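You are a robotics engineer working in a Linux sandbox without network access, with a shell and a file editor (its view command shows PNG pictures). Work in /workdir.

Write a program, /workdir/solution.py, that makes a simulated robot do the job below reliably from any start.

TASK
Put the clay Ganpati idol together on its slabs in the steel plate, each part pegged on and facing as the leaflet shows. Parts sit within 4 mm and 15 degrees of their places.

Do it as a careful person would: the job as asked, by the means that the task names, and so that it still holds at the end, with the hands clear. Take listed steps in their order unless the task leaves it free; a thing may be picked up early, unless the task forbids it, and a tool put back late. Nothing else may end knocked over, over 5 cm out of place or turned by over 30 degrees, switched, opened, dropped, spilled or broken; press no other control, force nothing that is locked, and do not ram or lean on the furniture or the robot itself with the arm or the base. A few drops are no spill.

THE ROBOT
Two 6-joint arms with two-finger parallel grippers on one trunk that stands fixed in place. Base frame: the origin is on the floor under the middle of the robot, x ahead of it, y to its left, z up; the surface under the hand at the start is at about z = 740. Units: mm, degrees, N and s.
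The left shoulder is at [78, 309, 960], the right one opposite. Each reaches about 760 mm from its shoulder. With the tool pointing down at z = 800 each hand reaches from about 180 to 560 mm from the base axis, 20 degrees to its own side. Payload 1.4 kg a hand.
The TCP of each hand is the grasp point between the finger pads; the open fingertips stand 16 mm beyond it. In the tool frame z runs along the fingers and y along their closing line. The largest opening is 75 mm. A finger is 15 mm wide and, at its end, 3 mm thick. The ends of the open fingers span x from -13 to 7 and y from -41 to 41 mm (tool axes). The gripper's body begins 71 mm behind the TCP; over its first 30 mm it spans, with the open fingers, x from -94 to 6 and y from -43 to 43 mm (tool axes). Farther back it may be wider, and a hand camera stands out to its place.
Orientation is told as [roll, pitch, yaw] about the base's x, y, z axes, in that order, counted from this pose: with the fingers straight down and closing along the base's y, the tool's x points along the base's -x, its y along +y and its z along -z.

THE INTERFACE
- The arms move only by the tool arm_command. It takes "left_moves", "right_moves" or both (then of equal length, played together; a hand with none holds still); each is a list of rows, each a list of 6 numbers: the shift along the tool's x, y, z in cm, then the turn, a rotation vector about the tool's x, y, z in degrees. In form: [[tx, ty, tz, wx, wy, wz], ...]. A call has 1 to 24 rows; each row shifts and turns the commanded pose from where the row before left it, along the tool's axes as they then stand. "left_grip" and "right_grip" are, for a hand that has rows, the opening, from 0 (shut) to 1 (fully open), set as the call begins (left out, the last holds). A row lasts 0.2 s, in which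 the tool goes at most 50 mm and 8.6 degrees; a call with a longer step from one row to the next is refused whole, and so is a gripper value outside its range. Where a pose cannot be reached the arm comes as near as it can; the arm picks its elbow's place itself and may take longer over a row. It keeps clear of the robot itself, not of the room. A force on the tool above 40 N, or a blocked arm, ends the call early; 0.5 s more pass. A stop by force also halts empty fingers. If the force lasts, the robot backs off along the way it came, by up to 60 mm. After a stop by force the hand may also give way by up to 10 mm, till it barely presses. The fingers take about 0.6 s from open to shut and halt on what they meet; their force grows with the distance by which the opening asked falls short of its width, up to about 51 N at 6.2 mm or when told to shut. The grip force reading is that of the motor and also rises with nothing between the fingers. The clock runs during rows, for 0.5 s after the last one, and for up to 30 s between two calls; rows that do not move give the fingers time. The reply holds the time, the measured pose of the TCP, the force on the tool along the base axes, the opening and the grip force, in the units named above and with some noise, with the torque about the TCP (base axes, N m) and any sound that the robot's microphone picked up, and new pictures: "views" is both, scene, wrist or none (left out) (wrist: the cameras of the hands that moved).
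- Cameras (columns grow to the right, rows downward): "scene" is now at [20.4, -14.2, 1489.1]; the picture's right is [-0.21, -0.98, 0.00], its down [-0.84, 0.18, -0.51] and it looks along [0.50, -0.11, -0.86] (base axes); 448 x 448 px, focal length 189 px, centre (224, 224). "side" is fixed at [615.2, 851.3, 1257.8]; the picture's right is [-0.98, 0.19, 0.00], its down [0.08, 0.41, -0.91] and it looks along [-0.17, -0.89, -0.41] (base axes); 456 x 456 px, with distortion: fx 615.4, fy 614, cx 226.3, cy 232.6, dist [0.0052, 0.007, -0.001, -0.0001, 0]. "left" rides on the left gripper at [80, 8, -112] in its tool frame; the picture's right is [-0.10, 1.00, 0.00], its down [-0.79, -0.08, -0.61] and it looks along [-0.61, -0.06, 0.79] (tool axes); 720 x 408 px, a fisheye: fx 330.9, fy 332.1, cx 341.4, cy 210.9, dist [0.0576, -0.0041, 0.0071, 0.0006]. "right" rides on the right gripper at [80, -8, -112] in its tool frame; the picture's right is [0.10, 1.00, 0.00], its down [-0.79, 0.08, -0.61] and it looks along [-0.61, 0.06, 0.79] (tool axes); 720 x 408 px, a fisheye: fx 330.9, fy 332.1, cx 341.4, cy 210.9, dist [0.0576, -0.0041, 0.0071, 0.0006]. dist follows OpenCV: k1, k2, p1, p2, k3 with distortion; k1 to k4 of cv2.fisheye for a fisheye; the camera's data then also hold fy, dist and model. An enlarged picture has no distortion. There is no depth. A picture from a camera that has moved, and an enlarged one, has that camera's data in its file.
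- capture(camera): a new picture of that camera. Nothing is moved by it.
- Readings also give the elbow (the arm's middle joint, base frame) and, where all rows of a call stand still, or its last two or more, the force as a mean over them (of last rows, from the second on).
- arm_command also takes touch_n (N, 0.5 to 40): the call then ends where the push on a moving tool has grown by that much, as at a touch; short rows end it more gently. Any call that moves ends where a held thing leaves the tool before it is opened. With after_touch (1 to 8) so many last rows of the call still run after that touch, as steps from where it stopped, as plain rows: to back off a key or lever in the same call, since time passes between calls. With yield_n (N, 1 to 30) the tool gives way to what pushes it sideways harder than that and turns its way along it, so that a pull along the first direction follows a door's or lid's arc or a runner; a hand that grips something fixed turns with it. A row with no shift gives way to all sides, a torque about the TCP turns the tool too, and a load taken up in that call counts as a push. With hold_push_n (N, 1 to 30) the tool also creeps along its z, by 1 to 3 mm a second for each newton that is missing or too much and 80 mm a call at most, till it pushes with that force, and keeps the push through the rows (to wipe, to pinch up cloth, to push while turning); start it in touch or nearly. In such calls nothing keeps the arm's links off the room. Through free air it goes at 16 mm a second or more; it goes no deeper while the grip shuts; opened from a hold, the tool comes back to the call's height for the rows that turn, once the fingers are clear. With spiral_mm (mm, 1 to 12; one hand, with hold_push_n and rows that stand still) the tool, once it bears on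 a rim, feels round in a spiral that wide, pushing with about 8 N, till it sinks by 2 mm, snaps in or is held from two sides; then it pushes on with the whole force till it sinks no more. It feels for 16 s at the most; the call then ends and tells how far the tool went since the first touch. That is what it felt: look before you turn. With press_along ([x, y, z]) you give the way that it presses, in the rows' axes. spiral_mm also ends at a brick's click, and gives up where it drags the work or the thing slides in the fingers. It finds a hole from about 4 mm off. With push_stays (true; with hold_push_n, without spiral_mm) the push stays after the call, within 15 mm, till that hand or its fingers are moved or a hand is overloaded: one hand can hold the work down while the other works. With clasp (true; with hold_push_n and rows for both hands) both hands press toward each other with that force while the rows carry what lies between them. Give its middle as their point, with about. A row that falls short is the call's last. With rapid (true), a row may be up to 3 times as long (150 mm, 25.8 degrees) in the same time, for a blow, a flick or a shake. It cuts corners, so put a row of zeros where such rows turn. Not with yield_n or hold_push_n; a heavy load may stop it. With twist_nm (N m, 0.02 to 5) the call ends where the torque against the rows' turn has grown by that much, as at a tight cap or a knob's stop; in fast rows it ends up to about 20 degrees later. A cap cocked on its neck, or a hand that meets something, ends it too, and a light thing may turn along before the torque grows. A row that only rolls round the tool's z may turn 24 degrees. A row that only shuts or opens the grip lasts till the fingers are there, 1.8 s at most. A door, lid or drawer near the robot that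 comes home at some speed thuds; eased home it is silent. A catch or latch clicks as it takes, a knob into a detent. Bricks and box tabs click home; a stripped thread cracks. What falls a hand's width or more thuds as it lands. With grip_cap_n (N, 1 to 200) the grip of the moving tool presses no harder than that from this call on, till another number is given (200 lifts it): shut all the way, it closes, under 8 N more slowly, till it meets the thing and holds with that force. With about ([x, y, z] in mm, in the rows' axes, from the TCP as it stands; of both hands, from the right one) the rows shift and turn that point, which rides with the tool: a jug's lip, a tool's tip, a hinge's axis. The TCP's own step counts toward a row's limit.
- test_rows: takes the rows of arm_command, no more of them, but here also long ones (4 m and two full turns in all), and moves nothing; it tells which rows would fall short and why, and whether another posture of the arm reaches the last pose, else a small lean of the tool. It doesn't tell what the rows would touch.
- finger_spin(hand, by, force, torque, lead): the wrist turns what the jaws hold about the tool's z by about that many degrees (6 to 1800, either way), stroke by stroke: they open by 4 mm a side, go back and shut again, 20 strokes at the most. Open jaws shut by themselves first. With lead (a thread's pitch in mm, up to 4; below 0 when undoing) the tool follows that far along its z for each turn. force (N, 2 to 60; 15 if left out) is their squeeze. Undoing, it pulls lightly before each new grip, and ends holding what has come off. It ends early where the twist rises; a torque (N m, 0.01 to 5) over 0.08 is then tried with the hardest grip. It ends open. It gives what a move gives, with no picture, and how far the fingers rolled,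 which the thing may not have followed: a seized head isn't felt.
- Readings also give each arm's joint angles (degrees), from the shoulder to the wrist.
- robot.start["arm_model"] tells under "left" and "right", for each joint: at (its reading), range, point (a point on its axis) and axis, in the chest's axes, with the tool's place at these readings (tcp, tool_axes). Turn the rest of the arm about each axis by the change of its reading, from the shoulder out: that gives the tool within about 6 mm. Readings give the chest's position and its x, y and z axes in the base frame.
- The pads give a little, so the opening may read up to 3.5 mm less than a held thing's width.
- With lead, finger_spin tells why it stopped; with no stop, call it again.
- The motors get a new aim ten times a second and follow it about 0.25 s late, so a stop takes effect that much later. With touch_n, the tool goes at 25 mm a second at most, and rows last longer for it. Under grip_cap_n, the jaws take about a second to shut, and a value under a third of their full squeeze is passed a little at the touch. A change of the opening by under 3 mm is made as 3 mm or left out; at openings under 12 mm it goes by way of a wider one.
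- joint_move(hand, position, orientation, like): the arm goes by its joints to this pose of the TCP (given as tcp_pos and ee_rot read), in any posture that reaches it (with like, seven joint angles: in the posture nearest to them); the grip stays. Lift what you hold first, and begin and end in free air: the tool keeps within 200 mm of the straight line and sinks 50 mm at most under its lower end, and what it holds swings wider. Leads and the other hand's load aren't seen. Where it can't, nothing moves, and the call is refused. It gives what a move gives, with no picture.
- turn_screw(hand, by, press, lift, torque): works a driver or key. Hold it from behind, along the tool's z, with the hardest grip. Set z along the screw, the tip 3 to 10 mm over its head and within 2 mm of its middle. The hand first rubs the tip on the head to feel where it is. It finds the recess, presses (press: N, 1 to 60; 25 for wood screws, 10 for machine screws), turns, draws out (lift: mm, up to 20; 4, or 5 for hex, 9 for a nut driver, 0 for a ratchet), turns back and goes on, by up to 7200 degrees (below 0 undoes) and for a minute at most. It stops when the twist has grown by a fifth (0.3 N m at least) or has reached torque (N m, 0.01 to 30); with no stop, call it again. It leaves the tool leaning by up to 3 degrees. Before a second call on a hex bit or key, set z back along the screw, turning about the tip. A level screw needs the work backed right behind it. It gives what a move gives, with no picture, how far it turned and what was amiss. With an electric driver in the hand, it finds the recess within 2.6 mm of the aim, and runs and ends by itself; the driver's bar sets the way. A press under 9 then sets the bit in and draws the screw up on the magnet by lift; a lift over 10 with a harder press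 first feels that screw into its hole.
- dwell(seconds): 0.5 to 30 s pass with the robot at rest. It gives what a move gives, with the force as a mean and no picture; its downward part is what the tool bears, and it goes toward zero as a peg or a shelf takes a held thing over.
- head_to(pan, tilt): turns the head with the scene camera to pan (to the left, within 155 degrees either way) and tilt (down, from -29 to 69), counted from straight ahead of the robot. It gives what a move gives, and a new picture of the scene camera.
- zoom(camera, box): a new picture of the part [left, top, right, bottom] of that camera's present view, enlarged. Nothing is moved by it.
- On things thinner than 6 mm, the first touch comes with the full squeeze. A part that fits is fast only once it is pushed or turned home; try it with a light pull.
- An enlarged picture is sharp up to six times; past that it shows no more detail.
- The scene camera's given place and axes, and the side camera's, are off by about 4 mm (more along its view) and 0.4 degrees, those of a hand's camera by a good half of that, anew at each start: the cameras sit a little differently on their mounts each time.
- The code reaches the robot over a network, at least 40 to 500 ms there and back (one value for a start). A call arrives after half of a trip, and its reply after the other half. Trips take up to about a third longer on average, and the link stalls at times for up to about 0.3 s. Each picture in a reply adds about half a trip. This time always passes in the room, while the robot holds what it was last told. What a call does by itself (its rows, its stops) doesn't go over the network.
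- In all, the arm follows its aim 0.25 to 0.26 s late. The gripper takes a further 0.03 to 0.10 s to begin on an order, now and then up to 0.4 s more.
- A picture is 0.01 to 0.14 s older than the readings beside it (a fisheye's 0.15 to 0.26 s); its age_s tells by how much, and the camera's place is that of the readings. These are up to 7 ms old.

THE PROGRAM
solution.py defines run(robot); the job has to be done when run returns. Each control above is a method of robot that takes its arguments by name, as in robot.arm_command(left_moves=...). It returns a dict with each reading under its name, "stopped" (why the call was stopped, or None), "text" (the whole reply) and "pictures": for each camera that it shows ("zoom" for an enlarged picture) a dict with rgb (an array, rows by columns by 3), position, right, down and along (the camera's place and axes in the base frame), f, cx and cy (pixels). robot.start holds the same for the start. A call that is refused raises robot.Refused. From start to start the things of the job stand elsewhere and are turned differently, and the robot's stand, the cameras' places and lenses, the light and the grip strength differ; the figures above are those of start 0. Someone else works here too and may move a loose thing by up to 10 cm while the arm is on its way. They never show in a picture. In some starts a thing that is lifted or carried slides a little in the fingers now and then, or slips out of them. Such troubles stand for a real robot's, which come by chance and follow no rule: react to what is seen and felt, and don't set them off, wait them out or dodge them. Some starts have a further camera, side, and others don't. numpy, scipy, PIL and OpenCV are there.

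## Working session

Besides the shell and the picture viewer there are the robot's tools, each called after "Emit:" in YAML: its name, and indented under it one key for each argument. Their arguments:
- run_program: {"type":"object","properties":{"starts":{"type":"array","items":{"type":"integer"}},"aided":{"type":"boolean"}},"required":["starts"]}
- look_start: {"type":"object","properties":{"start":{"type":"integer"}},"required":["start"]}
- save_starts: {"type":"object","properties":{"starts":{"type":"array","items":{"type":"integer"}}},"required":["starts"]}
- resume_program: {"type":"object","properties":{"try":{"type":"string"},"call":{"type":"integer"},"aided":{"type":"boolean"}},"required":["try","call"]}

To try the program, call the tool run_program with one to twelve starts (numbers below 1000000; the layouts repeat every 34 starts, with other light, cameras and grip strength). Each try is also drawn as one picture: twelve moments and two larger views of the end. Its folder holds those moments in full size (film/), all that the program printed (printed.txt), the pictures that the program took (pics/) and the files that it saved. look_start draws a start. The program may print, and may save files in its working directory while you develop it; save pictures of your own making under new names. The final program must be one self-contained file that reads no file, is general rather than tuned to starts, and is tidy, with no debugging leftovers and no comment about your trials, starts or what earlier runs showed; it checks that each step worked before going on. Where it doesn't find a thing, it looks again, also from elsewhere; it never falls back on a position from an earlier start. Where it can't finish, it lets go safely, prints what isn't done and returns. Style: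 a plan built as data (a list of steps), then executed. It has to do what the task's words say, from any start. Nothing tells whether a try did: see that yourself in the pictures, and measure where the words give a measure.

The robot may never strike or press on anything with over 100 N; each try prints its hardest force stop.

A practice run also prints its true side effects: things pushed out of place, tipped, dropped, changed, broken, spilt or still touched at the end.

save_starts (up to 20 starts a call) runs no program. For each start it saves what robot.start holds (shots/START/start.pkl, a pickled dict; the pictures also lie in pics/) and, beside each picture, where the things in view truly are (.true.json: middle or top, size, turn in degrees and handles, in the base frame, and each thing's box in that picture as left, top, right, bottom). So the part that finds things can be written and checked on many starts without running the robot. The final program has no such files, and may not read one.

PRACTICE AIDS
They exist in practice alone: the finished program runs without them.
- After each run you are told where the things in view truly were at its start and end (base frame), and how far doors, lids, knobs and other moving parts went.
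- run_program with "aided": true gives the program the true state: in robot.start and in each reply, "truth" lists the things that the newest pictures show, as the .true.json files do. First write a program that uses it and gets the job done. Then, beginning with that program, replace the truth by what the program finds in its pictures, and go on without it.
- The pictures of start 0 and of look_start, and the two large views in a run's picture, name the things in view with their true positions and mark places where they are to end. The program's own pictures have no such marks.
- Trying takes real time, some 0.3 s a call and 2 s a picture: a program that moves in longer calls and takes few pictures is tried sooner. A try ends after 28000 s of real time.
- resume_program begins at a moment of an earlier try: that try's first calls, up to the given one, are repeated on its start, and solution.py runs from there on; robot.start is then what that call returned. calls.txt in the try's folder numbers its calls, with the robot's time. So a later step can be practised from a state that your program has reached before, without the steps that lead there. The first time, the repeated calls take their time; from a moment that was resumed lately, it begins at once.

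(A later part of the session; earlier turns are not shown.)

```bash
cd /workdir; cat src/52_room.py src/54_grasps.py src/62_routes.py; cat tmp/rt.py
```

```text
# ======================================================================== keeping clear of things

ROOMY = 16.0
UPPER_ARM = np.linspace([0, 0, 60, 50], [0, 0, 264, 50], 5)
FOREARM = np.linspace([20, 0, 50, 45], [245, 0, 60, 45], 6)
WRIST_MOTORS = np.array([[-44, 0, -215, 42], [-95, 0, -195, 45.0]])
TABLE_TOP = Box.standing((600, 0), (1200, 3000), 0, TABLE)
WALL = Box(pose(p=(500, -950, 1000)), np.array([1000, 200, 1000]))
ROBOT_BODY = [Box(pose(p=(0, 0, 650)), np.array([145, 415, 300])), Box(pose(p=(0, 0, 1200)), np.array([110, 150, 400]))]


@dataclass(eq=False)
class Balls:
    """An obstacle made of balls (x, y, z, radius)."""
    balls: np.ndarray

    def __post_init__(self):
        self.centre = self.balls[:, :3].mean(0)
        self.radius = (norm(self.balls[:, :3] - self.centre) + self.balls[:, 3]).max()

    def distance(self, points):
        return (cdist(points, self.balls[:, :3]) - self.balls[:, 3]).min(1)


def thinned(points, count):
    return points[np.random.default_rng(0).permutation(len(points))[:count]]


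@functools.cache
def balls_round(solid, slack, growth=0.0):
    """A few balls that cover a solid. They stand out by slack, and by more with the distance from its origin."""
    cells = thinned(np.argwhere(solid.grid < -0.4), 60000)
    centres, depth = solid.low + cells * solid.step, -solid.grid[tuple(cells.T)]
    ridge = depth > ndimage.maximum_filter(-solid.grid, 3)[tuple(cells.T)] - 0.7 * solid.step
    balls = thinned(np.c_[centres, depth + slack + growth * norm(centres)][ridge], 2000)
    skin = thinned(solid.points, 6000)
    covers = np.array([norm(skin - ball[:3]) < ball[3] for ball in balls])
    gains, left, chosen = covers.sum(1), np.ones(len(skin), bool), []
    while gains.max() > 2:
        chosen.append(gains.argmax())
        gains -= covers[:, left & covers[chosen[-1]]].sum(1)
        left &= ~covers[chosen[-1]]
    return balls[chosen]


def carried(T, balls):
    centres = balls[..., :3] @ np.swapaxes(T[..., :3, :3], -1, -2) + T[..., None, :3, 3]
    return np.concatenate([centres, np.broadcast_to(balls[..., 3:], (*centres.shape[:-1], 1))], -1)


def hand_balls(gap, fine=True):
    """The gripper in the tool's axes, for one opening or for many."""
    slack = (0.6, 0.06) if fine else (6.0, 0.06)
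    finger = balls_round(FINGER.solid, *slack) + np.multiply.outer(gap, [[0, 0.5, 0, 0]])
    body = np.r_[balls_round(WRIST.solid, *slack), WRIST_MOTORS]
    return np.concatenate([finger, finger * [1, -1, 1, 1], np.broadcast_to(body, np.shape(gap) + body.shape)], -2)


def hand_bodies(tool, gap):
    finger = pose(p=(0, gap / 2, 0))
    return [Body(WRIST.solid, tool), Body(FINGER.solid, tool @ finger),
            Body(FINGER.solid, tool @ np.diag([1.0, -1, 1, 1]) @ finger)]


def clearance(obstacles, balls, most=ROOMY):
    """The least gap between obstacles and each set of balls (..., n, 4), up to a most."""
    centres, radii = np.ascontiguousarray(balls[..., :3]).reshape(-1, 3), balls[..., 3].ravel()
    gaps = np.full(len(radii), float(most))
    low, high = (centres - radii[:, None]).min(0, initial=1e4), (centres + radii[:, None]).max(0, initial=-1e4)
    for obstacle in obstacles:
        if norm(np.clip(obstacle.centre, low, high) - obstacle.centre) < obstacle.radius + most:
            near = np.flatnonzero(norm(centres - obstacle.centre) - radii < obstacle.radius + most)
            gaps[near] = np.minimum(gaps[near], obstacle.distance(centres[near]) - radii[near])
    return gaps.reshape(balls.shape[:-1]).min(-1)


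class Room:
    """What is known of the things on the table."""

    def __init__(self, base, boards, furniture):
        self.boards, self.furniture, self.loose, self.seated = boards, furniture, [], {'slabs': Piece(SLABS, base)}

    @property
    def base(self):
        return self.seated['slabs'].T

    @property
    def levels(self):
        """What a part may lie on."""
        return self.boards + [Box(self.base @ pose(p=(0, y, 0)), np.array(half))
                              for y, half in ((-5, (98, 83, 15)), (7.4, (83, 58, 27)))]

    def pieces(self, without=None):
        return [piece for piece in (*self.seated.values(), *self.loose) if piece is not without]

    def obstacles(self, without=None):
        """The ground counts as a little lower than it is, since a fingertip may touch it."""
        ground = [Box(shifted(box.T, -3 * Z), box.half) for box in (TABLE_TOP, *self.boards)]
        rim = Balls(carried(self.base, np.c_[141 * bearing(np.arange(0, 360, 4), 0) + 7 * Z, np.full(90, 10)]))
        return [WALL, rim, *ground, *self.furniture,
                *(piece if piece.sure or piece.radius > 35 else Balls(np.array([[*piece.centre, piece.radius + 2]]))
                  for piece in self.pieces(without))]

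    def on_table(self, points):
        """Whether a part may lie at points."""
        ahead = points[..., 0] - self.base[0, 3]
        return (ahead > -240) & (ahead < 360) & (abs(points[..., 1] + 100) < 680) & (self.furniture[-1].distance(points) > -10)

    def move(self, by):
        for thing in (*self.boards, *self.furniture, *self.pieces()):
            thing.T = by @ thing.T

    def seat(self, step):
        """Where a part belongs: on its peg as that stands, square to the slabs unless its own peg is square."""
        bearer = self.seated[step.on].T
        axes = (bearer if step.kind is TRUNK else self.base)[:3, :3] @ rot(Z, step.yaw)
        return pose(axes, apply(bearer, step.peg) - axes @ step.kind.hole)

    def free_spots(self, piece):
        """Level places on the table or a board with room for a part and a hand, well spread."""
        grid = np.stack(np.meshgrid(np.arange(-150, 100, 12) + self.base[0, 3], np.arange(-600, 400, 12), TABLE), -1)
        spots, radius = grid.reshape(-1, 3), min(piece.radius, 45)
        levels = level_at(self.boards, spots[:, None] + (radius + 6) * bearing(np.arange(0, 360, 45), 0))
        spots = np.c_[spots[:, :2], levels[:, 0]][np.ptp(levels, axis=1) == 0]
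        spots = spots[norm(spots - self.base[:3, 3]) > 160 + radius]
        probes = np.c_[spots + 10 * Z, np.full(len(spots), radius)][:, None]
        gaps = clearance([*self.furniture, *self.pieces(piece)], probes, 45) - abs(spots[:, 1] + 50) / 100
        chosen = []
        while len(chosen) < 14 and gaps.max(initial=0) > 12:
            chosen.append(spots[gaps.argmax()])
            gaps[norm(spots - chosen[-1]) < 60] = 0
        return np.reshape(chosen, (-1, 3))


def joint_line(a, b):
    return np.linspace(a, b, int(norm((b - a) * [1.2, 1.2, 1, 0.6, 0.5, 0.3]) / 1.6) + 2)[1:]


def find_path(start, goal, free, hints, tries=250):
    """The corners of a way through free joint angles, found by two trees that grow toward each other."""
    def grow(tree, target):
        branch = min(tree, key=lambda branch: norm(branch[-1] - target))
        line = joint_line(branch[-1], target)
        reached = np.argmin(np.r_[free(line), False])
        if reached == len(line) or reached > 4:
            tree.append([*branch, line[-1] if reached == len(line) else line[reached - 3]])
        return reached == len(line)

    trees = [[[start]], [[goal]]]
    if grow(trees[0], goal):
        return [start, goal]
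    for tree, targets in zip(trees, hints):
        for target in targets:
            grow(tree, target)
    for k in range(tries):
        mine, other = trees[k % 2], trees[1 - k % 2]
        if k > 1:
            grow(mine, np.clip(start + RANDOM.random() * (goal - start) + RANDOM.normal(0, 12 + k / 5, 6), *LIMITS.T))
        if grow(other, mine[-1][-1]):
            corners = trees[0][-1] + trees[1][-1][-2::-1]
            path = [start]
            while len(corners) > 1:
                corners = corners[next(n for n in range(len(corners) - 1, 0, -1)
                                       if n == 1 or free(joint_line(corners[0], corners[n])).all()):]
                path.append(corners[0])
            return path
    return None

# ======================================================================== ways to hold a part

STAND_OFF = 50.0
SPARE = 14.0
BULK = np.array([[-80, 30, -74, 16], [-80, -30, -74, 16], [-8, 30, -74, 16], [-8, -30, -74, 16], [88, 0, -122, 24],
                 *WRIST_MOTORS])


def pinches(kind):
    """Pairs of opposite spots on a part's skin: their middle, line, distance, and a cost for how poorly they hold."""
    solid = kind.solid
    points, normals = np.split(thinned(np.c_[solid.points, solid.normals], 3000), 2, 1)
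    depths = np.arange(2, 62, 0.4)
    widths = depths[(solid.distance(points[:, None] - normals[:, None] * depths[:, None]) > 0).argmax(1)]
    backs = points - normals * widths[:, None]
    skew, middles = angle(solid.slope(backs), -normals), (points + backs) / 2
    ring = 2.2 * bearing(np.arange(0, 360, 45), 0) @ np.swapaxes(frame(normals, [1, 0.3, 0.2]), 1, 2)
    sharp = np.array([solid.distance(spots[:, None] + ring).max(1) for spots in (points, backs)])
    weight = solid.low + np.argwhere(solid.grid < 0).mean(0) * solid.step
    askew = np.cross(normals, kind.way_in)
    lever = abs(np.einsum('ij,ij->i', kind.hole - middles, askew))
    costs = ((skew / 9) ** 2 + (norm(np.cross(weight - middles, normals)) / (6 + solid.radius / 3)) ** 2
             + (lever / 14) ** 2 + 2 * sharp.max(0) ** 2)
    costs[(skew > 16) | (widths < 4) | (sharp.min(0) > 0.7)] = np.inf
    while np.isfinite(costs.min()):
        k = costs.argmin()
        yield middles[k], normals[k], widths[k], costs[k]
        for R in rot(Z, np.arange(kind.alike) * 360 / kind.alike):
            near = norm(middles - R @ middles[k]) < 2 + solid.radius / (4 if abs(normals[k, 2]) > 0.8 else 9)
            costs[near & (abs(normals @ R @ normals[k]) > 0.95)] = np.inf


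@functools.cache
def grasps_of(kind):
    """Poses of a part in the tool's axes in which the fingers can take it, with the width and the cost of each."""
    depth, swing, flip = (a.ravel() for a in np.meshgrid([1, 7.5, 12.5], np.arange(0, 360, 15), [0, 180]))
    in_tool = pose(rot(Z, flip) @ rot(Y, swing), X + np.outer(depth, Z))
    skin, found = thinned(kind.solid.points, 2500), []
    for middle, line, width, cost in pinches(kind):
        if len(found) > 3500 or cost > 7:
            break
        side = frame(line, Z if abs(line[2]) < 0.9 else X)
        to_pinch = inv(pose(side[:, [1, 2, 0]], middle))
        points = apply(to_pinch, skin)
        fits = WRIST.solid.distance(apply(in_tool, points[:150])).min(1) > 9
        points = apply(in_tool, points[abs(points[:, 1]) > width / 2 - 1][:300])
        for spare, least in ((3, 0.7), (SPARE, 3)):
            fits &= FINGER.solid.distance(mirror(points, Y) - Y * (width + spare) / 2).min(1, initial=9) > least
        found += [(G @ to_pinch, width, cost + (d / 10) ** 3) for G, d in zip(in_tool[fits], depth[fits])]
    return tuple(map(np.array, zip(*found)))


def alike_poses(kind, T, most=ROUND):
    """The poses (alike, ..., 4, 4) in which a part looks as it does at T."""
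    count = min(kind.alike, most)
    return np.array([T @ pose(rot(Z, 360 * k / count)) for k in range(count)])


def opening_for(width):
    return np.minimum(width + SPARE, 75)


def backed(tools, distance):
    return tools @ pose(p=-np.multiply.outer(distance, Z))


class Visits:
    """What it costs an arm to take or leave a part with its tool at each pose of a table; a column's rows are choices.

    The empty hand comes and goes along its fingers, the loaded one by lift. Costs are first told by reach and posture
    alone; check() adds what the nearness of obstacles costs."""

    def __init__(self, arm, tools, widths, costs, lift, obstacles, least=2.2):
        self.arm, self.tools, self.lift, self.obstacles, self.least = arm, tools, lift, obstacles, least
        self.widths = np.broadcast_to(widths, tools.shape[:2])
        self.cost, self.checked = np.full(tools.shape[:2], np.inf), np.zeros(tools.shape[:2], bool)
        heights = tools[..., 2, :3] @ BULK[:, :3].T + tools[..., 2, 3:] - BULK[:, 3]
        near = norm(tools[..., :3, 3] - SHOULDER[arm.hand]) < 780
        for cells in np.array_split(np.argwhere(near & (heights.min(-1) > TABLE + 8)), 1 + near.sum() // 5000):
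            T = tools[tuple(cells.T)]
            margin = arm.solve(np.array([T, shifted(T, lift), backed(T, STAND_OFF)]))[1].min(0)
            posture = 5 / np.maximum(margin, 1) + (angle(T[:, :3, 2], -Z) / 60) ** 2 + 3 * T[:, 2, 1] ** 2
            self.cost[tuple(cells.T)] = np.where(margin > least + 1.5, posture, np.inf)
        self.cost += costs

    def check(self, rows, columns):
        new = ~self.checked[rows, columns]
        rows, columns = rows[new], columns[new]
        self.checked[rows, columns] = True
        for spare, back, lift in ((1, 0, 0), (0, 0, 0), (1, 18, 0), (0, 0, 0.4), (1, STAND_OFF, 0), (0, 0, 1)):
            tools, widths = shifted(backed(self.tools[rows, columns], back), lift * self.lift), self.widths[rows, columns]
            hand = carried(tools, hand_balls(opening_for(widths) if spare else widths))
            gaps = clearance(self.obstacles + ROBOT_BODY, hand, 10)
            if spare and not back:
                links = self.arm.balls(self.arm.solve(tools)[0], 0)[1]
                gaps = np.minimum(gaps, clearance(self.obstacles, links, 20) / 2)
            clear = gaps > self.least
            self.cost[rows, columns] += np.where(clear, (10 / np.maximum(gaps, 1.5) - 1) / 4, np.inf)
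            rows, columns = rows[clear], columns[clear]

    def best(self, column):
        return self.tools[self.cost[:, column].argmin(), column]


def cheapest(visits, count=1, costs=0.0):
    """The columns that cost least for all visits together, and their costs."""
    for _ in range(40):
        total = costs + sum(visit.cost.min(0) for visit in visits)
        order = np.argsort(total)[:np.isfinite(total).sum()]
        known = np.all([visit.checked[visit.cost[:, order].argmin(0), order] for visit in visits], 0)
        if known[:count].all():
            break
        for visit in visits:
            rows = np.argsort(visit.cost[:, order[~known][:32]], 0)[:1 + 32 // (~known).sum()]
            visit.check(rows.ravel(), np.resize(order[~known][:32], rows.size))
    return order[known][:count], total[order[known][:count]]

# ======================================================================== how a part gets to its place

LIFT = 45 * Z
EASY = 5.0


@dataclass
class Route:
    """What to do with a part held in one of some grasps: 'seat' it, 'rest' it or 'pass' it on, with the tool at a pose.

    To pass it, the other hand takes it in the grasp given by onward, at a width."""
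    cost: float
    grasp: int
    action: str
    tool: np.ndarray
    onward: np.ndarray = None
    width: float = 0.0


class Planner:
    """Weighs the ways to bring a piece to the seat of a step: at once, by way of the table, or from hand to hand."""

    def __init__(self, arms, room, step, piece):
        self.arms, self.room, self.piece, self.kind = arms, room, piece, step.kind
        self.grasps, self.widths, self.costs = grasps_of(step.kind)
        self.obstacles, self.detour = room.obstacles(piece), 1.5
        self.seats = alike_poses(step.kind, room.seat(step))[:, None]
        self.way_out = -(step.length + 25) * room.seat(step)[:3, :3] @ step.kind.way_in
        self.placings = {arm: self.visits(arm, self.seats, self.way_out) for arm in arms}

    def visits(self, arm, poses, lift):
        return Visits(arm, poses @ inv(self.grasps), self.widths, 0, lift, self.obstacles)

    @functools.cache
    def final_grasps(self, arm):
        return cheapest([self.placings[arm]], 100, self.costs)

    def first_grasp(self, T, lift=LIFT):
        """The arm that is to take the piece where it lies, the piece's pose in its tool, and the width there."""
        picks = {arm: self.visits(arm, alike_poses(self.kind, T)[:, None], lift) for arm in self.arms}
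        options = [(cost, arm, grasp) for arm in self.arms
                   for grasp, cost in zip(*cheapest([picks[arm], self.placings[arm]], 1, self.costs))]
        log('direct', [(round(cost, 1), arm.hand) for cost, arm, _ in options])  # dev
        if min((cost for cost, _, _ in options), default=np.inf) > EASY + self.detour - 1.5:
            for arm in self.arms:
                chosen, costs = cheapest([picks[arm]], 120, self.costs)
                routes = self.detours(arm, self.grasps[chosen], self.widths[chosen], costs, T) if len(chosen) else []
                options += [(route.cost, arm, chosen[route.grasp]) for route in routes]
                log('detours', arm.hand, len(chosen), [(round(route.cost, 1), route.action) for route in routes])  # dev
        if not options:
            raise Trouble('no way was found to take it and bring it to its place')
        _, arm, grasp = min(options, key=lambda option: option[0])
        return arm, inv(picks[arm].best(grasp)) @ T, self.widths[grasp]

    def onward(self, arm, rest, seat=True):
        """The best route for the piece as the arm holds it; rest is how it lay before."""
        G, width = arm.load.T[None], np.array([arm.gap + 1.5])
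        placing = Visits(arm, self.seats @ inv(G), width, 0, self.way_out, self.obstacles, 0.3)
        routes = [Route(cost, 0, 'seat', placing.best(0)) for cost in cheapest([placing])[1] if seat]
        if not routes or routes[0].cost > EASY + self.detour:
            routes += self.detours(arm, G, width, np.zeros(1), rest, 0.3)
        log('onward', [(round(route.cost, 1), route.action) for route in routes])  # dev
        return min(routes, key=lambda route: route.cost, default=None)

    def detours(self, arm, grasps, widths, costs, rest, least=2.2):
        return [*self.by_table(arm, grasps, widths, costs, rest, least), *self.by_hand(arm, grasps, widths, costs, least)]

    def rests(self, lying):
        """Poses in which the piece can be left at the free spots: upright, or as it lay."""
        axes = [] if self.kind is TRUNK else list(rot(Z, np.arange(0, 360 / self.kind.alike, 30)))
        if lying[2, 2] < 0.75 or self.kind is TRUNK:
            axes += list(rot(Z, np.arange(0, 360, 30)) @ lying[:3, :3])
        return np.reshape([set_down(self.kind, pose(R, spot - R @ self.kind.solid.centre), self.room.boards)
                           for spot in self.room.free_spots(self.piece) for R in axes], (-1, 4, 4))

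    def by_table(self, arm, grasps, widths, costs, lying, least):
        def visits(arm, grasps, widths, costs, turns):
            tools = turns[:, None] @ inv(grasps)[:, None]
            return Visits(arm, tools.reshape(-1, len(rests), 4, 4), np.tile(widths, len(turns))[:, None],
                          np.tile(costs, len(turns))[:, None], LIFT, self.obstacles, least)

        rests = self.rests(lying)
        if len(rests):
            upright, turns = rests[:, 2, 2] > 0.99, alike_poses(self.kind, rests, 12)
            leave = visits(arm, grasps, widths, costs, np.where(upright[:, None, None], turns, rests))
            topples = 4.0 * (upright & (self.kind in (EAR, HALO)))
            for taker in self.arms:
                chosen, onward = (a[:240 // (2 + len(turns))] for a in self.final_grasps(taker))
                if len(chosen):
                    take = visits(taker, self.grasps[chosen], self.widths[chosen], onward, turns)
                    for k, cost in zip(*cheapest([leave, take], 1, self.detour + topples)):
                        yield Route(cost, leave.cost[:, k].argmin() % len(grasps), 'rest', leave.best(k))

    def by_hand(self, giver, grasps, widths, costs, least):
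        chosen, onward = self.final_grasps(giver.other)
        others, other_widths = self.grasps[chosen], self.widths[chosen]
        total = self.detour + 2 + costs[:, None] + onward
        total[angle(grasps[:, None, 2, :3], others[:, 2, :3]) < 70] = np.inf
        taker = np.concatenate([carried(inv(others), hand_balls(gap)) for gap in (other_widths, opening_for(other_widths))], 1)
        for row, G, width in zip(total, grasps, widths):
            apart = np.flatnonzero(np.isfinite(row))
            gaps = clearance(hand_bodies(inv(G), width) + hand_bodies(inv(G), opening_for(width))[1:], taker[apart], 10)
            row[apart] += np.where(gaps > least, 10 / np.maximum(gaps, 1.5) - 1, np.inf)
        for _ in range(12):
            if not np.isfinite(total).any():
                break
            i, j = np.unravel_index(total.argmin(), total.shape)
            for cost, tool in self.meetings(giver, grasps[i], others[j]):
                yield Route(total[i, j] + cost, i, 'pass', tool, others[j], other_widths[j])
                return
            total[np.outer(angle(grasps[:, 2, :3], grasps[i, 2, :3]) < 20, angle(others[:, 2, :3], others[j, 2, :3]) < 20)] = np.inf

    def meetings(self, giver, grasp, other):
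        """Poses of the giver's tool at which the other hand can take the piece, with their costs; the best first."""
        places = RANDOM.uniform((self.room.base[0, 3] - 140, -200, 850), (520, 220, 960), (5000, 3))
        poses = pose(Rotation.random(len(places), RANDOM).as_matrix(), places)
        tools = {giver: poses @ inv(grasp), giver.other: poses @ inv(other)}
        margin = np.min([arm.solve(backed(T, back))[1] for arm, T in tools.items() for back in (0, STAND_OFF)], 0)
        costs = 12 / np.maximum(margin, 1) + (norm((places - self.room.base[:3, 3])[:, :2]) < 170) + (places[:, 2] - 850) / 200
        for k in np.argsort(costs + 100 * (margin < 6))[:min((margin >= 6).sum(), 25)]:
            gaps = []
            for arm, T in tools.items():
                hand, links = arm.balls(arm.solve(backed(T[k], np.array([0, STAND_OFF])))[0], 50)
                gaps += [clearance(self.obstacles + ROBOT_BODY, hand, 30), clearance(self.obstacles, links, 30),
                         clearance(arm.other.obstacles(tools[arm.other][k])[3:4], np.concatenate([hand, links], 1), 30)]
            if np.min(gaps) > 20:
                yield costs[k], tools[giver][k]
from sv2 import *
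class Fake:
    def __init__(s): s.start=pickle.load(open('shots/0/start.pkl','rb'))
def world(s):
    B,boards,others=pickle.load(open(f'tmp/room_{s}.pkl','rb'))[:3]; P=pickle.load(open(f'tmp/poses_{s}.pkl','rb')); B=B.copy(); B[2,3]=TABLE
    room=Room(B,boards,others); r=Fake(); A=[Arm(r,h) for h in HANDS]; A[0].other,A[1].other=A[1],A[0]
    for i,k in KIND.items(): p=Piece(K[k],set_down(K[k],P[i],boards)); p.sure=True; room.loose.append(p)
    return room,A
if __name__=='__main__':
  for s in map(int,sys.argv[1:]):
    room,A=world(s); print('start',s,room.base[:2,3])
    for st in PLAN:
        L=[]; DEV.say=lambda *a:L.append(' '.join(map(str,a)).replace('np.float64','').replace("'",'').replace('(','').replace(')',''))
        c=[p for p in room.loose if p.kind is st.kind]; p=min(c,key=lambda p:norm(p.centre-room.seat(st)[:3,3])); t=time.process_time()
        try:
            arm,G,w=Planner(A,room,st,p).first_grasp(p.T); o='%s w%.0f tilt%.0f/%.0f'%(arm.hand,w,angle((p.T@inv(G))[:3,2],-Z),angle(G[2,:3],-Z))
        except Trouble as e: o='FAIL'
        print(' %-8s %.0fs'%(st.name[:8],time.process_time()-t),o,'; '.join(L),flush=True)
        room.loose.remove(p); p.T=room.seat(st); room.seated[st.name]=p
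```

```bash
cd /workdir; cat src/60_arm.py src/50_pegs.py
```

```text
# ======================================================================== driving one arm

STILL = [0.0] * 6
PARKED = np.array([100, -10, 105, 75, 0, 0.0])


def stations_along(poses, mm):
    """Poses, a row apart, that lead through the given ones at so many mm a row, easing in and out."""
    poses = np.array(poses)
    steps = inv(poses[:-1]) @ poses[1:]
    way = np.cumsum(np.r_[0, np.maximum(norm(steps[:, :3, 3]) / mm, norm(rotvec(steps[:, :3, :3])) / min(7.8, mm / 4))])
    for count in itertools.count(1):
        speeds = np.minimum(0.4 * np.minimum(np.arange(count) + 1, count - np.arange(count)), 1)
        if speeds.sum() >= way[-1]:
            places = np.interp(np.cumsum(speeds[:-1]) / speeds.sum() * way[-1], way, np.arange(len(poses)))
            return [*(between(poses[int(at)], poses[int(at) + 1], at % 1) for at in places), poses[-1]]


def rows_to(aim, stations):
    """The rows that lead from an aim through stations, rounded as the robot takes them, and the aim they end at."""
    rows = []
    for station in stations:
        step = inv(aim) @ station
        rows.append(np.round(np.r_[step[:3, 3] / 10, rotvec(step[:3, :3])], 2))
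        aim = aim @ pose(turn(rows[-1][3:]), 10 * rows[-1][:3])
    return [row.tolist() for row in rows], aim


class OutOfReach(Trouble):
    """The robot can't follow a way that was planned for it."""


class Arm:
    """One arm, moved in true joint angles and true poses.

    aim is the pose that its motors were last told, load the piece that it holds, told in the tool's axes."""

    def __init__(self, robot, hand):
        self.robot, self.hand = robot, hand
        self.lens = View.of(robot.start['pictures'][hand])
        self.aim, self.aim_known = read_pose(robot.start, hand), False
        self.model = ArmModel(hand, inv(self.aim) @ self.lens.T)
        self.other, self.load, self.barred = None, None, np.zeros((0, 6))
        self.note(robot.start)

    def note(self, reply):
        self.reply, self.motors = reply, ik(self.hand, read_pose(reply, self.hand))[0]
        self.gap = reply[self.hand + '_finger_gap']
        self.force = np.array(reply.get(self.hand + '_mean force', reply[self.hand + '_ft_force']))
        return reply

    @property
    def lag(self):
        return ik(self.hand, self.aim)[0] - self.motors

    @property
    def posture(self):
        return self.motors + sag(self.hand, self.motors) + backlash(self.lag)

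    @property
    def q(self):
        return self.posture + self.model.zeros

    @property
    def tool(self):
        return self.model.tool(self.q)

    @property
    def held(self):
        return Piece(self.load.kind, self.tool @ self.load.T)

    def solve(self, T):
        """True joint angles for tool poses, and their margin from the limits and from postures that were refused."""
        q, margin = self.model.solve(T)
        return q, np.minimum(margin, norm(q[..., None, :] - self.barred).min(-1, initial=100) - 8)

    def balls(self, q, gap, fine=False):
        """The gripper with its load, and the links above it."""
        links, hand = self.model.links(q), hand_balls(gap, fine)
        if self.load:
            hand = np.r_[hand, carried(self.load.T, balls_round(self.load.solid, self.load.radius / 24 if fine else 7))]
        return carried(links[6], hand), np.concatenate([carried(links[1], UPPER_ARM), carried(links[2], FOREARM)], -2)

    def obstacles(self, T=None):
        """What the other arm has to keep clear of, as this one stands or with its tool at T; the load comes last."""
        q = self.q if T is None else self.model.solve(T)[0]
        tool = self.model.tool(q)
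        return [*hand_bodies(tool, self.gap), Balls(np.r_[self.balls(q, 0)[1], carried(tool, WRIST_MOTORS)]),
                *([Piece(self.load.kind, tool @ self.load.T)] if self.load else [])]

    def call(self, rows, grip=None, **options):
        if grip is not None:
            options[self.hand + '_grip'] = float(np.clip(grip / 75, 0, 1))
        return self.note(self.robot.arm_command(**{self.hand + '_moves': rows}, **options))

    def wait(self, rows=3, **options):
        return self.call([STILL] * rows, **options)

    def recover_aim(self):
        """After a stop the robot keeps an aim of its own; telling it the pose that it has makes the aim known."""
        if not self.aim_known:
            reply = self.wait(1)
            try:
                self.note(self.robot.joint_move(hand=self.hand, position=reply[self.hand + '_tcp_pos'],
                                                orientation=reply[self.hand + '_ee_rot']))
            except self.robot.Refused:
                return
            self.aim, self.aim_known = read_pose(reply, self.hand), True

    def send(self, aims, still=0, mm=40, test=False, **options):
        """Leads the motors' aim through the poses. Gives why the arm was stopped, if it was."""
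        stations = stations_along([self.aim, *aims], mm)
        for first in range(0, len(stations), 21):
            rows, aim = rows_to(self.aim, stations[first:first + 21])
            if test:
                self.test(rows, stations[first:first + 21])
            reply = self.call(rows + [STILL] * still * (first + 21 >= len(stations)), **options)
            if reply['stopped'] or 'out of reach' in reply['text']:
                self.aim, self.aim_known = fk(self.hand, self.motors), False
                return reply['stopped'] or 'out of reach'
            self.aim = aim
        return None

    def test(self, rows, stations):
        """Raises OutOfReach, and bars that posture from now on, if one of the rows would fall short."""
        text = self.robot.test_rows(**{self.hand + '_moves': rows})['text']
        if 'every row is in reach' not in text:
            number = re.search(r'row (\d+)', text)
            motors = ik(self.hand, stations[min(int(number[1]), len(rows)) - 1 if number else -1])[0]
            self.barred = np.r_[self.barred, [motors + sag(self.hand, motors) + self.model.zeros]]
            raise OutOfReach(f'the {self.hand} arm cannot go that way')

    def follow(self, path, **options):
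        """Goes through true joint angles (n, 6); a stop on the way is a trouble."""
        stopped = self.send(fk(self.hand, self.model.motors(np.asarray(path))), test=True, **options)
        if stopped:
            raise Trouble(f'the {self.hand} arm was stopped on its way: {stopped}')

    def steer(self, T, **options):
        """A step to a true pose that goes on from where the joints have come to rest."""
        miss = self.model.solve(T)[0] - self.q
        stopped = self.send([fk(self.hand, self.motors + self.lag + miss)], **{'mm': 14} | options)
        if stopped:
            raise Trouble(f'the {self.hand} arm was stopped: {stopped}')

    def creep(self, goal, way, step, guided=0.0, within=np.inf):
        """Goes along a line to a goal in short steps and gives how far short of it the tool was held up.

        It is steered onto the line, to within so many mm, but not over the last stretch, where something guides it."""
        push, least, waits = 0.0, np.inf, 0
        for _ in range(50):
            tool = self.tool
            left = (goal - tool)[:3, 3] @ way
            aside = (goal - tool)[:3, 3] - left * way
            log('creep', left, aside, push, self.force)  # dev
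            waits += left < 0.6
            if waits > 3 or left < 0.6 and norm(aside) < within:
                break
            if push - least > 4.5:
                self.steer(shifted(tool, (least - push + 1) * way))
                break
            ahead, share = np.clip(left, 0, step), 0.75 * (left > guided or not guided)
            self.steer(pose(between(tool, goal, share)[:3, :3], tool[:3, 3] + ahead * way + share * aside))
            push += ahead - (self.tool - tool)[:3, 3] @ way
            least = min(least, push)
        return left

    def look(self, centre, radius, scale=None):
        """An enlarged picture of a ball round a point, at so many pixels a mm if that is given."""
        view = enlarge(self.robot, self.hand, self.lens.at(self.tool @ self.model.mount), centre, radius)
        self.motors = ik(self.hand, view.T @ inv(self.model.nominal_mount))[0]
        view = view.at(self.tool @ self.model.mount)
        view.hand = self.hand
        view.hidden_by = hand_bodies(self.tool, self.gap)[1:] + hand_bodies(self.other.tool, self.other.gap)
        return view.facing(centre, radius, scale) if scale else view


def enlarge(robot, camera, lens, centre, radius):
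    height, width = lens.rgb.shape[:2]
    uv = lens.project(centre)
    half = int(np.clip(radius * lens.scale(centre), width / 12, height / 2))
    left, top = (int(np.clip(middle - half, 0, size - 2 * half)) for middle, size in zip(uv, (width, height)))
    return View.of(robot.zoom(camera=camera, box=[left, top, left + 2 * half, top + 2 * half])['pictures']['zoom'])
# ======================================================================== pegs and self-calibration

BASE_PEGS = np.array([[56.3, 43, 32], [-56.3, 43, 32], [13.05, 53, 32], [-13.05, 53, 32], [0, 9.7, 32],
                      [52.2, -26.35, 32], [-52.2, -26.35, 32], [40.3, -72.6, 18.3]])


def peg_spots(view, scale):
    """Middles of the tan spots of a peg's size that stand out from plain clay."""
    area = 45 * scale ** 2
    rgb = cv2.GaussianBlur(view.rgb.astype(np.float32), (0, 0), 0.8) + 10
    warm = np.log(rgb[..., 0] / rgb[..., 2])
    coarse = np.clip(warm * 100 + 100, 0, 255).astype(np.uint8)
    warm -= (cv2.medianBlur(coarse, min(int(np.sqrt(area) * 3.5) | 1, 255)).astype(np.float32) - 99.5) / 100
    labels, _ = ndimage.label(warm > 0.25)
    spots = []
    for label, box in enumerate(ndimage.find_objects(labels), 1):
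        if not 0.2 * area < (labels[box] == label).sum() < 2.5 * area:
            continue
        box = tuple(slice(max(0, s.start - 5), s.stop + 5) for s in box)
        spot, values = labels[box] == label, warm[box]
        away = ndimage.distance_transform_cdt(~spot, 'taxicab')
        ring = values[(away > 3) & (away <= 5)]
        peak = np.percentile(values[spot], 70)
        if not ring.size or peak < 0.35 or np.percentile(abs(ring), 85) > 0.12:
            continue
        ground = np.median(ring)
        v, u = ndimage.center_of_mass(np.clip((values - ground) / (peak - ground) * 2.5 - 0.5, 0, 1) * (away <= 2))
        spots.append([u + box[1].start + 0.5, v + box[0].start + 0.5])
    return np.reshape(spots, (-1, 2))


def match_base_pegs(view, base, reach):
    """Which of the base's pegs show where, if they lie within reach (mm) of their expected places."""
    scale = view.scale(base[:3, 3])
    spots, expected = peg_spots(view, scale), view.project(apply(base, BASE_PEGS))
    design = np.c_[expected, np.ones(len(expected))]
    best, best_score = None, 4
    for anchor, spot in itertools.product(expected[[4, 5, 6, 0, 1]], spots):
        if norm(spot - anchor) > reach * scale:
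            continue
        guess = expected + spot - anchor
        for tolerance in (9, 6, 4):
            gaps = norm(guess[:, None] - spots)
            nearest, found = gaps.argmin(1), gaps.min(1) < tolerance * scale
            if found.sum() < 5:
                break
            guess = design @ np.linalg.lstsq(design[found], spots[nearest[found]], rcond=None)[0]
        else:
            score = found.sum() - gaps.min(1)[found].mean() / scale / 4
            if score > best_score and len(set(nearest[found])) == found.sum():
                best, best_score = (np.flatnonzero(found), spots[nearest[found]]), score
    return best


@dataclass
class Sighting:
    """Base pegs in one picture. posture is the arm's joint angles before its zeros are added."""
    view: View
    posture: np.ndarray
    pegs: np.ndarray
    pixels: np.ndarray


def calibrate(sightings, models, base):
    """Fits the arms' errors and the base's place to all sightings; gives that place and each sighting's miss."""
    def unpack(x):
        for k, hand in enumerate(HANDS):
            models[hand].set(x[3 + 15 * k:18 + 15 * k])
        return shifted(base @ pose(rot(Z, x[2])), (x[0], x[1], 0))

    def misses(x):
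        pegs = apply(unpack(x), BASE_PEGS)
        cameras = {hand: iter(models[hand].tool(postures[hand] + models[hand].zeros) @ models[hand].mount)
                   for hand in HANDS}
        return [(s.view.at(next(cameras[s.view.hand])).project(pegs[s.pegs]) - s.pixels) / s.view.scale(base[:3, 3])
                for s in sightings]

    def residuals(x):
        r = np.concatenate(misses(x)).ravel() / 0.6
        return np.r_[r / (1 + (r / 2) ** 2) ** 0.25, x / spread]

    postures = {hand: np.reshape([s.posture for s in sightings if s.view.hand == hand], (-1, 6)) for hand in HANDS}
    spread = np.r_[8, 8, 2, ArmModel.SPREAD, ArmModel.SPREAD]
    x = least_squares(residuals, np.r_[0, 0, 0, *(models[hand].errors for hand in HANDS)], x_scale=spread, ftol=1e-4,
                      max_nfev=20).x
    return unpack(x), np.array([np.median(norm(m)) for m in misses(x)])
```

```bash
cd /workdir; cat src/46_fit.py src/49_recognise.py
```

```text
# ======================================================================== fitting solids to pictures

class Play:
    """An unknown small motion in a chain of poses: turns (degrees) and shifts (mm), each with its spread."""

    def __init__(self, turns, shifts):
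        self.spread = np.r_[np.broadcast_to(turns, 3), np.broadcast_to(shifts, 3)] + 1e-3
        self.x = np.zeros(6)


def loosely(T, pivot, turns, shifts):
    """The chain of a pose that has play about a point."""
    return pose(p=pivot), Play(turns, shifts), shifted(T, -np.asarray(pivot))


def resolve(chain):
    """The pose at a chain's end, and its plays with their frames."""
    T, plays = np.eye(4), []
    for link in chain:
        if isinstance(link, Play):
            plays.append((link, T @ pose(p=link.x[3:])))
            link = nudge(link.x)
        T = T @ link
    return T, plays


def end_of(chain):
    return resolve(chain)[0]


class Shot:
    """A picture, the chain that moves its camera, things to fit (name: solid, chain) and bodies that only hide them."""

    def __init__(self, view, camera, things, blockers=()):
        self.maps, self.picture = view.maps, view
        self.camera, self.things, self.blockers = camera or (view.T,), things, [*blockers, *view.hidden_by]
        self.rims, self.matches = {}, {}

    @property
    def view(self):
        return self.picture.at(end_of(self.camera))

    def trace(self, spacing):
        """Finds the things' outlines that should show, in their own axes."""
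        view, self.rims = self.view, {}
        bodies = {name: Body(solid, end_of(chain)) for name, (solid, chain) in self.things.items()}
        for name, body in bodies.items():
            if view.shows(view.project(body.centre), -1.3 * body.solid.radius * view.scale(body.centre)):
                points, normals = body.rim(view.eye, [*bodies.values(), *self.blockers], spacing, view)
                if len(points) > 3:
                    self.rims[name] = apply(inv(body.T), points), normals @ body.T[:3, :3]

    def traced(self, name):
        """A thing's outline as it stands now: points, normals, their pixels, and the normals in pixels."""
        view, T = self.view, end_of(self.things[name][1])
        points, normals = apply(T, self.rims[name][0]), self.rims[name][1] @ T[:3, :3].T
        uv = view.project(points)
        return points, normals, uv, view.project(points + normals) - uv


def fit(shots, reaches=(3, 2, 1.3, 0.9), spacing=1.2):
    """Moves all plays till the outlines lie on the pictures' edges, which are sought within each reach in turn."""
    chains = [chain for shot in shots for chain in (shot.camera, *(chain for _, chain in shot.things.values()))]
    plays = list(dict.fromkeys(link for chain in chains for link in chain if isinstance(link, Play)))
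    columns = {play: slice(6 * k, 6 * k + 6) for k, play in enumerate(plays)}
    stiffness = np.concatenate([play.spread for play in plays]) ** -2
    for k, reach in enumerate(reaches):
        slopes, misses, weights = [np.zeros((0, len(stiffness)))], [[]], [[]]
        for shot in shots:
            if k % 2 == 0:
                shot.trace(spacing)
            shot.matches = {}
            for name in shot.rims:
                points, normals, uv, across = shot.traced(name)
                miss, strength = nearest_edges(shot.picture, uv, across, reach)
                slope = np.zeros((len(points), len(stiffness)))
                for sign, chain in ((1, shot.things[name][1]), (-1, shot.camera)):
                    for play, F in resolve(chain)[1]:
                        lever = np.radians(np.cross(points - F[:3, 3], normals))
                        slope[:, columns[play]] += sign * np.c_[lever @ F[:3, :3], normals @ F[:3, :3]]
                agrees = np.minimum(2 * strength, 1) * np.exp(-(miss / 0.9) ** 4)
                shot.matches[name] = spacing * np.array([agrees.sum(), len(points)])
                slopes.append(slope)
                misses.append(miss)
                weights.append(strength * spacing / (1 + spacing * strength.sum() / 250))
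        J, miss, weight = map(np.concatenate, (slopes, misses, weights))
        x, step = np.concatenate([play.x for play in plays]), np.zeros(len(stiffness))
        for scale in np.array([0.8, 0.5, 0.35]) * reach:
            weighted = J.T * (weight / 4 / (scale ** 2 + (miss - J @ step) ** 2))
            step = np.linalg.solve(weighted @ J + np.diag(stiffness), weighted @ miss - stiffness * x)
        for play in plays:
            play.x = play.x + step[columns[play]]


def agreement(shots, name):
    """The share of a thing's outline that the pictures bear out, and the length of outline that they should show."""
    found, length = sum((shot.matches.get(name, 0) for shot in shots), np.zeros(2))
    return found / max(length, 1), length


def slide(shots, play, reach):
    """Tries shifts of a play up to reach (mm along each axis) and keeps the one that suits the pictures best."""
    fine = max(np.max(reach) / 6, 1.0)
    shifts = np.stack(np.meshgrid(*(fine * np.arange(-n, n + 1) for n in np.rint(np.broadcast_to(reach, 3) / fine))), -1)
    shifts = shifts.reshape(-1, 3)
    worth = -3 * norm(shifts / np.maximum(reach, 1)) ** 2
    for shot in shots:
        shot.trace(3.0)
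        blurred = None
        for name in shot.rims:
            moved = [F for link, F in resolve(shot.things[name][1])[1] if link is play]
            seen_from = [F for link, F in resolve(shot.camera)[1] if link is play]
            if len(moved) != len(seen_from):
                points, _, _, across = shot.traced(name)
                if blurred is None:
                    blur = 0.55 * fine * norm(across).mean()
                    blurred = np.sqrt(cv2.GaussianBlur(shot.picture.edges, (0, 0), blur) * np.hypot(1, blur / 1.5))
                by = shifts @ (moved[0] if moved else -seen_from[0])[:3, :3].T
                worth += 3 * np.einsum('ijk,jk->i', sample(blurred, shot.view.project(points + by[:, None])),
                                       facings(across))
    play.x[3:] += shifts[worth.argmax()]


# ======================================================================== searching a picture for a solid

CELLS = 13


@functools.cache
def silhouettes(solid):
    """A solid seen from all sides: its axes in the camera's, and its outline's points, normals, length and area."""
    sides = np.arange(190) + 0.5
    axes, points, normals, lengths, areas = [], [], [], [], []
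    spacing = solid.radius / 16
    for way in bearing(137.508 * sides, np.degrees(np.arcsin(2 * sides / len(sides) - 1))):
        R = frame(way, Z)
        rim, facing = solid.rim(solid.centre - 500 * way, spacing)
        rim = (rim - solid.centre) @ R
        rim = rim[:, :2] * 500 / (500 + rim[:, 2:])
        chosen = np.linspace(0, len(rim) - 1, 40).astype(int)
        axes.append(R.T)
        points.append(rim[chosen])
        normals.append((facing[chosen] @ R)[:, :2])
        lengths.append(len(rim) * spacing)
        areas.append(len(np.unique(np.rint(solid.points @ R[:, :2] / 1.2) @ [1, 1009])) * 1.44)
    rolls = rot(Z, np.arange(0, 360, 15))
    flat = np.swapaxes(rolls[:, None, :2, :2], -1, -2)
    return ((rolls[:, None] @ axes).reshape(-1, 3, 3), np.float32(points @ flat).reshape(-1, 40, 2),
            np.float32(normals @ flat).reshape(-1, 40, 2), np.tile(lengths, len(rolls)), np.tile(areas, len(rolls)))


def likenesses(solid, view, scale, region, areas):
    """How well the solid's outlines of an area within two bounds suit a region: worth, axes and best pixel of each."""
    axes, points, normals, lengths, area = silhouettes(solid)
    wanted = (area > areas[0]) & (area < areas[1])
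    if not wanted.any():
        return np.zeros(0), axes[:0], np.zeros((0, 2))
    cell, side = solid.radius / CELLS, 2 * CELLS + 3
    size = tuple(np.rint(np.array(region.shape[::-1]) / scale / cell).astype(int))
    near = cv2.dilate(np.uint8(region), None, iterations=int(2 * scale) + 1)
    edges = cv2.resize(view.edges * near[..., None], size, interpolation=cv2.INTER_AREA)
    edges = np.sqrt(np.minimum(cv2.GaussianBlur(edges, (0, 0), 0.7) * cell * scale * 0.8, 1))
    inside = cv2.resize(np.float32(region), size, interpolation=cv2.INTER_AREA)
    fill = cv2.GaussianBlur(inside, (0, 0), CELLS / 2, borderType=cv2.BORDER_CONSTANT)
    rows, columns = np.nonzero(fill > 0.72 * fill.max())
    windows = np.lib.stride_tricks.sliding_window_view(np.pad(edges, [(CELLS + 1,) * 2] * 2 + [(0, 0)]), (side,) * 2, (0, 1))
    u, v = np.moveaxis(np.rint(points[wanted] / cell).astype(int) + CELLS + 1, -1, 0)
    channel = np.where(normals[wanted] > 0, [0, 1], [2, 3])
    probes = sparse.csr_matrix((abs(normals[wanted]).ravel(), (channel * side ** 2 + (v * side + u)[..., None]).ravel(),
                                80 * np.arange(len(u) + 1)), (len(u), 4 * side ** 2))
    answers = probes @ np.ascontiguousarray(windows[rows, columns].reshape(len(rows), -1).T) / 40
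    best = answers.argmax(1)
    return ((answers.max(1) - 0.3) * lengths[wanted], view.T[:3, :3] @ axes[wanted],
            (np.c_[columns[best], rows[best]] + 0.5) * region.shape[::-1] / size)

# ======================================================================== telling the loose parts and how they lie

class Piece(Body):
    """A part at a pose. share is how much of its outline the pictures bore out; sure tells that close ones did."""

    def __init__(self, kind, T, share=0.0, worth=0.0):
        super().__init__(kind.solid, T)
        self.kind, self.share, self.worth, self.sure = kind, share, worth, False


def set_down(kind, T, boards, way=-Z):
    """The pose moved along a way until the part rests on the table or a board."""
    points, way = apply(T, kind.solid.points[::7]), way / -way[2]
    drop = points[:, 2].min() - TABLE - 6
    for _ in range(2):
        drop = (points[:, 2] - level_at(boards, points + drop * way)).min()
    return shifted(T, drop * way)


def stood_up(R):
    return rot(np.cross(R[:, 2], Z), angle(R[:, 2], Z)) @ R


def unexplained(view, known):
    """The map of clay without what known bodies cover."""
    clay = view.clay.copy()
    for body in known:
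        clay[silhouette(body, view, 1.5)] = 0
    return clay


def suggestions(view, region, kinds, boards, whole):
    """Pieces whose outline suits a region of a picture that faces it, or a part of it; the likeliest first."""
    pieces = []
    for kind in kinds:
        level = BOARD - 6 + (-kind.low[2] if kind is HALO else 0.5 * kind.solid.radius)
        scale = view.scale(view.on_level(view.c, level))
        areas = region.sum() / scale ** 2 * np.array((0.7, 1.45) if whole else (0.15, 3))
        worth, axes, uv = likenesses(kind.solid, view, scale, region, areas)
        tilts = angle(axes[:, :, 2], Z)
        for pool, count in ((tilts < 17, 2), (tilts >= 17, 4)):
            for _ in range(count if kind.alike < ROUND else count // 2):
                if pool.any():
                    k = np.flatnonzero(pool)[worth[pool].argmax()]
                    R, centre = stood_up(axes[k]) if tilts[k] < 17 else axes[k], view.on_level(uv[k], level)
                    T = set_down(kind, pose(R, centre - R @ kind.solid.centre), boards, centre - view.eye)
                    pieces.append(Piece(kind, T, worth=worth[k] * (1.15 if tilts[k] < 17 else 1)))
                    like = angle(axes[:, :, 2], R[:, 2]) < 30
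                    pool &= ~(like & ((angle(axes[:, :, 0], R[:, 0]) < 30) | (kind.alike == ROUND)))
    return sorted(pieces, key=lambda piece: -piece.worth)[:14 if whole else 24]


def tested(pieces, views, known):
    """The pieces fitted to pictures from one side or more, the one that explains them best first."""
    gains = [unexplained(view, known) - 2 * (1 - view.clay) * view.rgb.any(2) for view in views]
    results = []
    for piece in pieces:
        upright, alone = piece.T[2, 2] > 0.999, len(views) == 1
        chain = loosely(piece.T, piece.centre, (1.5, 1.5, 15) if upright else 15, (6, 6, 1.5 if alone else 3))
        shots = [Shot(view, () if alone else loosely(view.T, piece.centre, 0, 0.8), {piece: (piece.solid, chain)}, known)
                 for view in views]
        fit(shots, np.maximum(piece.radius / np.array([9, 13, 20, 40]), [2.5, 2, 1.3, 1]), max(1.2, piece.radius / 28))
        share, length = agreement(shots, piece)
        result = Piece(piece.kind, end_of(chain), share, (share - 1) * length)
        for shot, gain in zip(shots, gains):
            scale = shot.picture.scale(pieces[0].centre)
            result.worth += gain[silhouette(result, shot.view)].sum() / scale ** 2 / 12
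            if piece in shot.rims:
                outline = grown(marked(shot.view, shot.traced(piece)[2]), max(1.1, piece.radius / 28) * scale)
                result.worth += norm(shot.view.edges[outline]).sum() / scale / 2
        result.worth -= len(views) * (piece.kind is not TRUNK) * min(angle(result.T[:3, 2], Z) / 3, 14)
        results.append(result)
    return sorted(results, key=lambda piece: -piece.worth)


def recognise(view, wanted, known, boards, possible):
    """Finds loose parts of the wanted kinds in a picture, apart from known bodies, where possible(piece) holds."""
    wanted, known, found = list(wanted), list(known), []
    for whole, least in ((True, 0.72), (False, 0.6), (False, 0.45)):
        options = []
        for blob in blobs(grown(grown(unexplained(view, known) > 0.5, -2), 2), 60) if wanted else ():
            uv = pixels_of(blob)
            centre = view.on_level((uv.min(0) + uv.max(0)) / 2, BOARD + 10)
            size = norm(uv.max(0) - uv.min(0)) / 2 / view.scale(centre)
            if 7 < size < 240 and possible(centre):
                close = view.facing(centre, size + 25, 1.6)
                region = close.repaint(view, np.uint8(blob)) > 0
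                likely = tested(suggestions(close, region, dict.fromkeys(wanted), boards, whole), [close], known)
                options.append([piece for piece in likely if piece.worth > 0.75 * likely[0].worth or not whole])
        while options := [rest for option in options if (rest := [piece for piece in option if piece.kind in wanted])]:
            best = options.pop(int(np.argmax([option[0].share for option in options])))[0]
            if best.share > least and best.worth > 0:
                wanted.remove(best.kind)
                known.append(front_kept(best, X - Z / 4))
                found.append(best)
    return found


def identify(piece, views, known, boards):
    """The piece as close pictures from several sides show it, whichever way it was thought to lie."""
    centre = piece.centre
    views = [view.facing(centre, 1.15 * piece.radius + 22, np.clip(90 / piece.radius, 1.4, 2.6)) for view in views]
    pieces = [piece]
    for view in views:
        near = np.zeros(view.clay.shape, np.uint8)
        cv2.circle(near, np.int32(view.c), int((piece.radius + 10) * view.scale(centre)), 1, -1)
        region = (unexplained(view, known) > 0.5) & (near > 0)
        if region.sum() > 100:
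            pieces += suggestions(view, region, [piece.kind], boards, False)
    best = tested(pieces, views, known)[0]
    count = 1 if piece.kind.alike > 1 else 2 if best.share > 0.87 else 10
    axes = [R @ rot(Z, 360 * k / count) for R in (best.T[:3, :3], frame(Z, best.T[:3, 0])) for k in range(count)]
    pieces = [Piece(best.kind, pose(R, best.centre - R @ best.solid.centre)) for R in axes]
    return front_kept(tested(pieces, views, known)[0], piece.T[:3, 1])


def front_kept(piece, back):
    """The halo has the same outline from both sides; of the two poses this gives that whose back points a given way."""
    if piece.kind is HALO and piece.T[:3, 1] @ back < 0:
        piece.T = piece.T @ pose(rot(Z, 180))
    return piece
```

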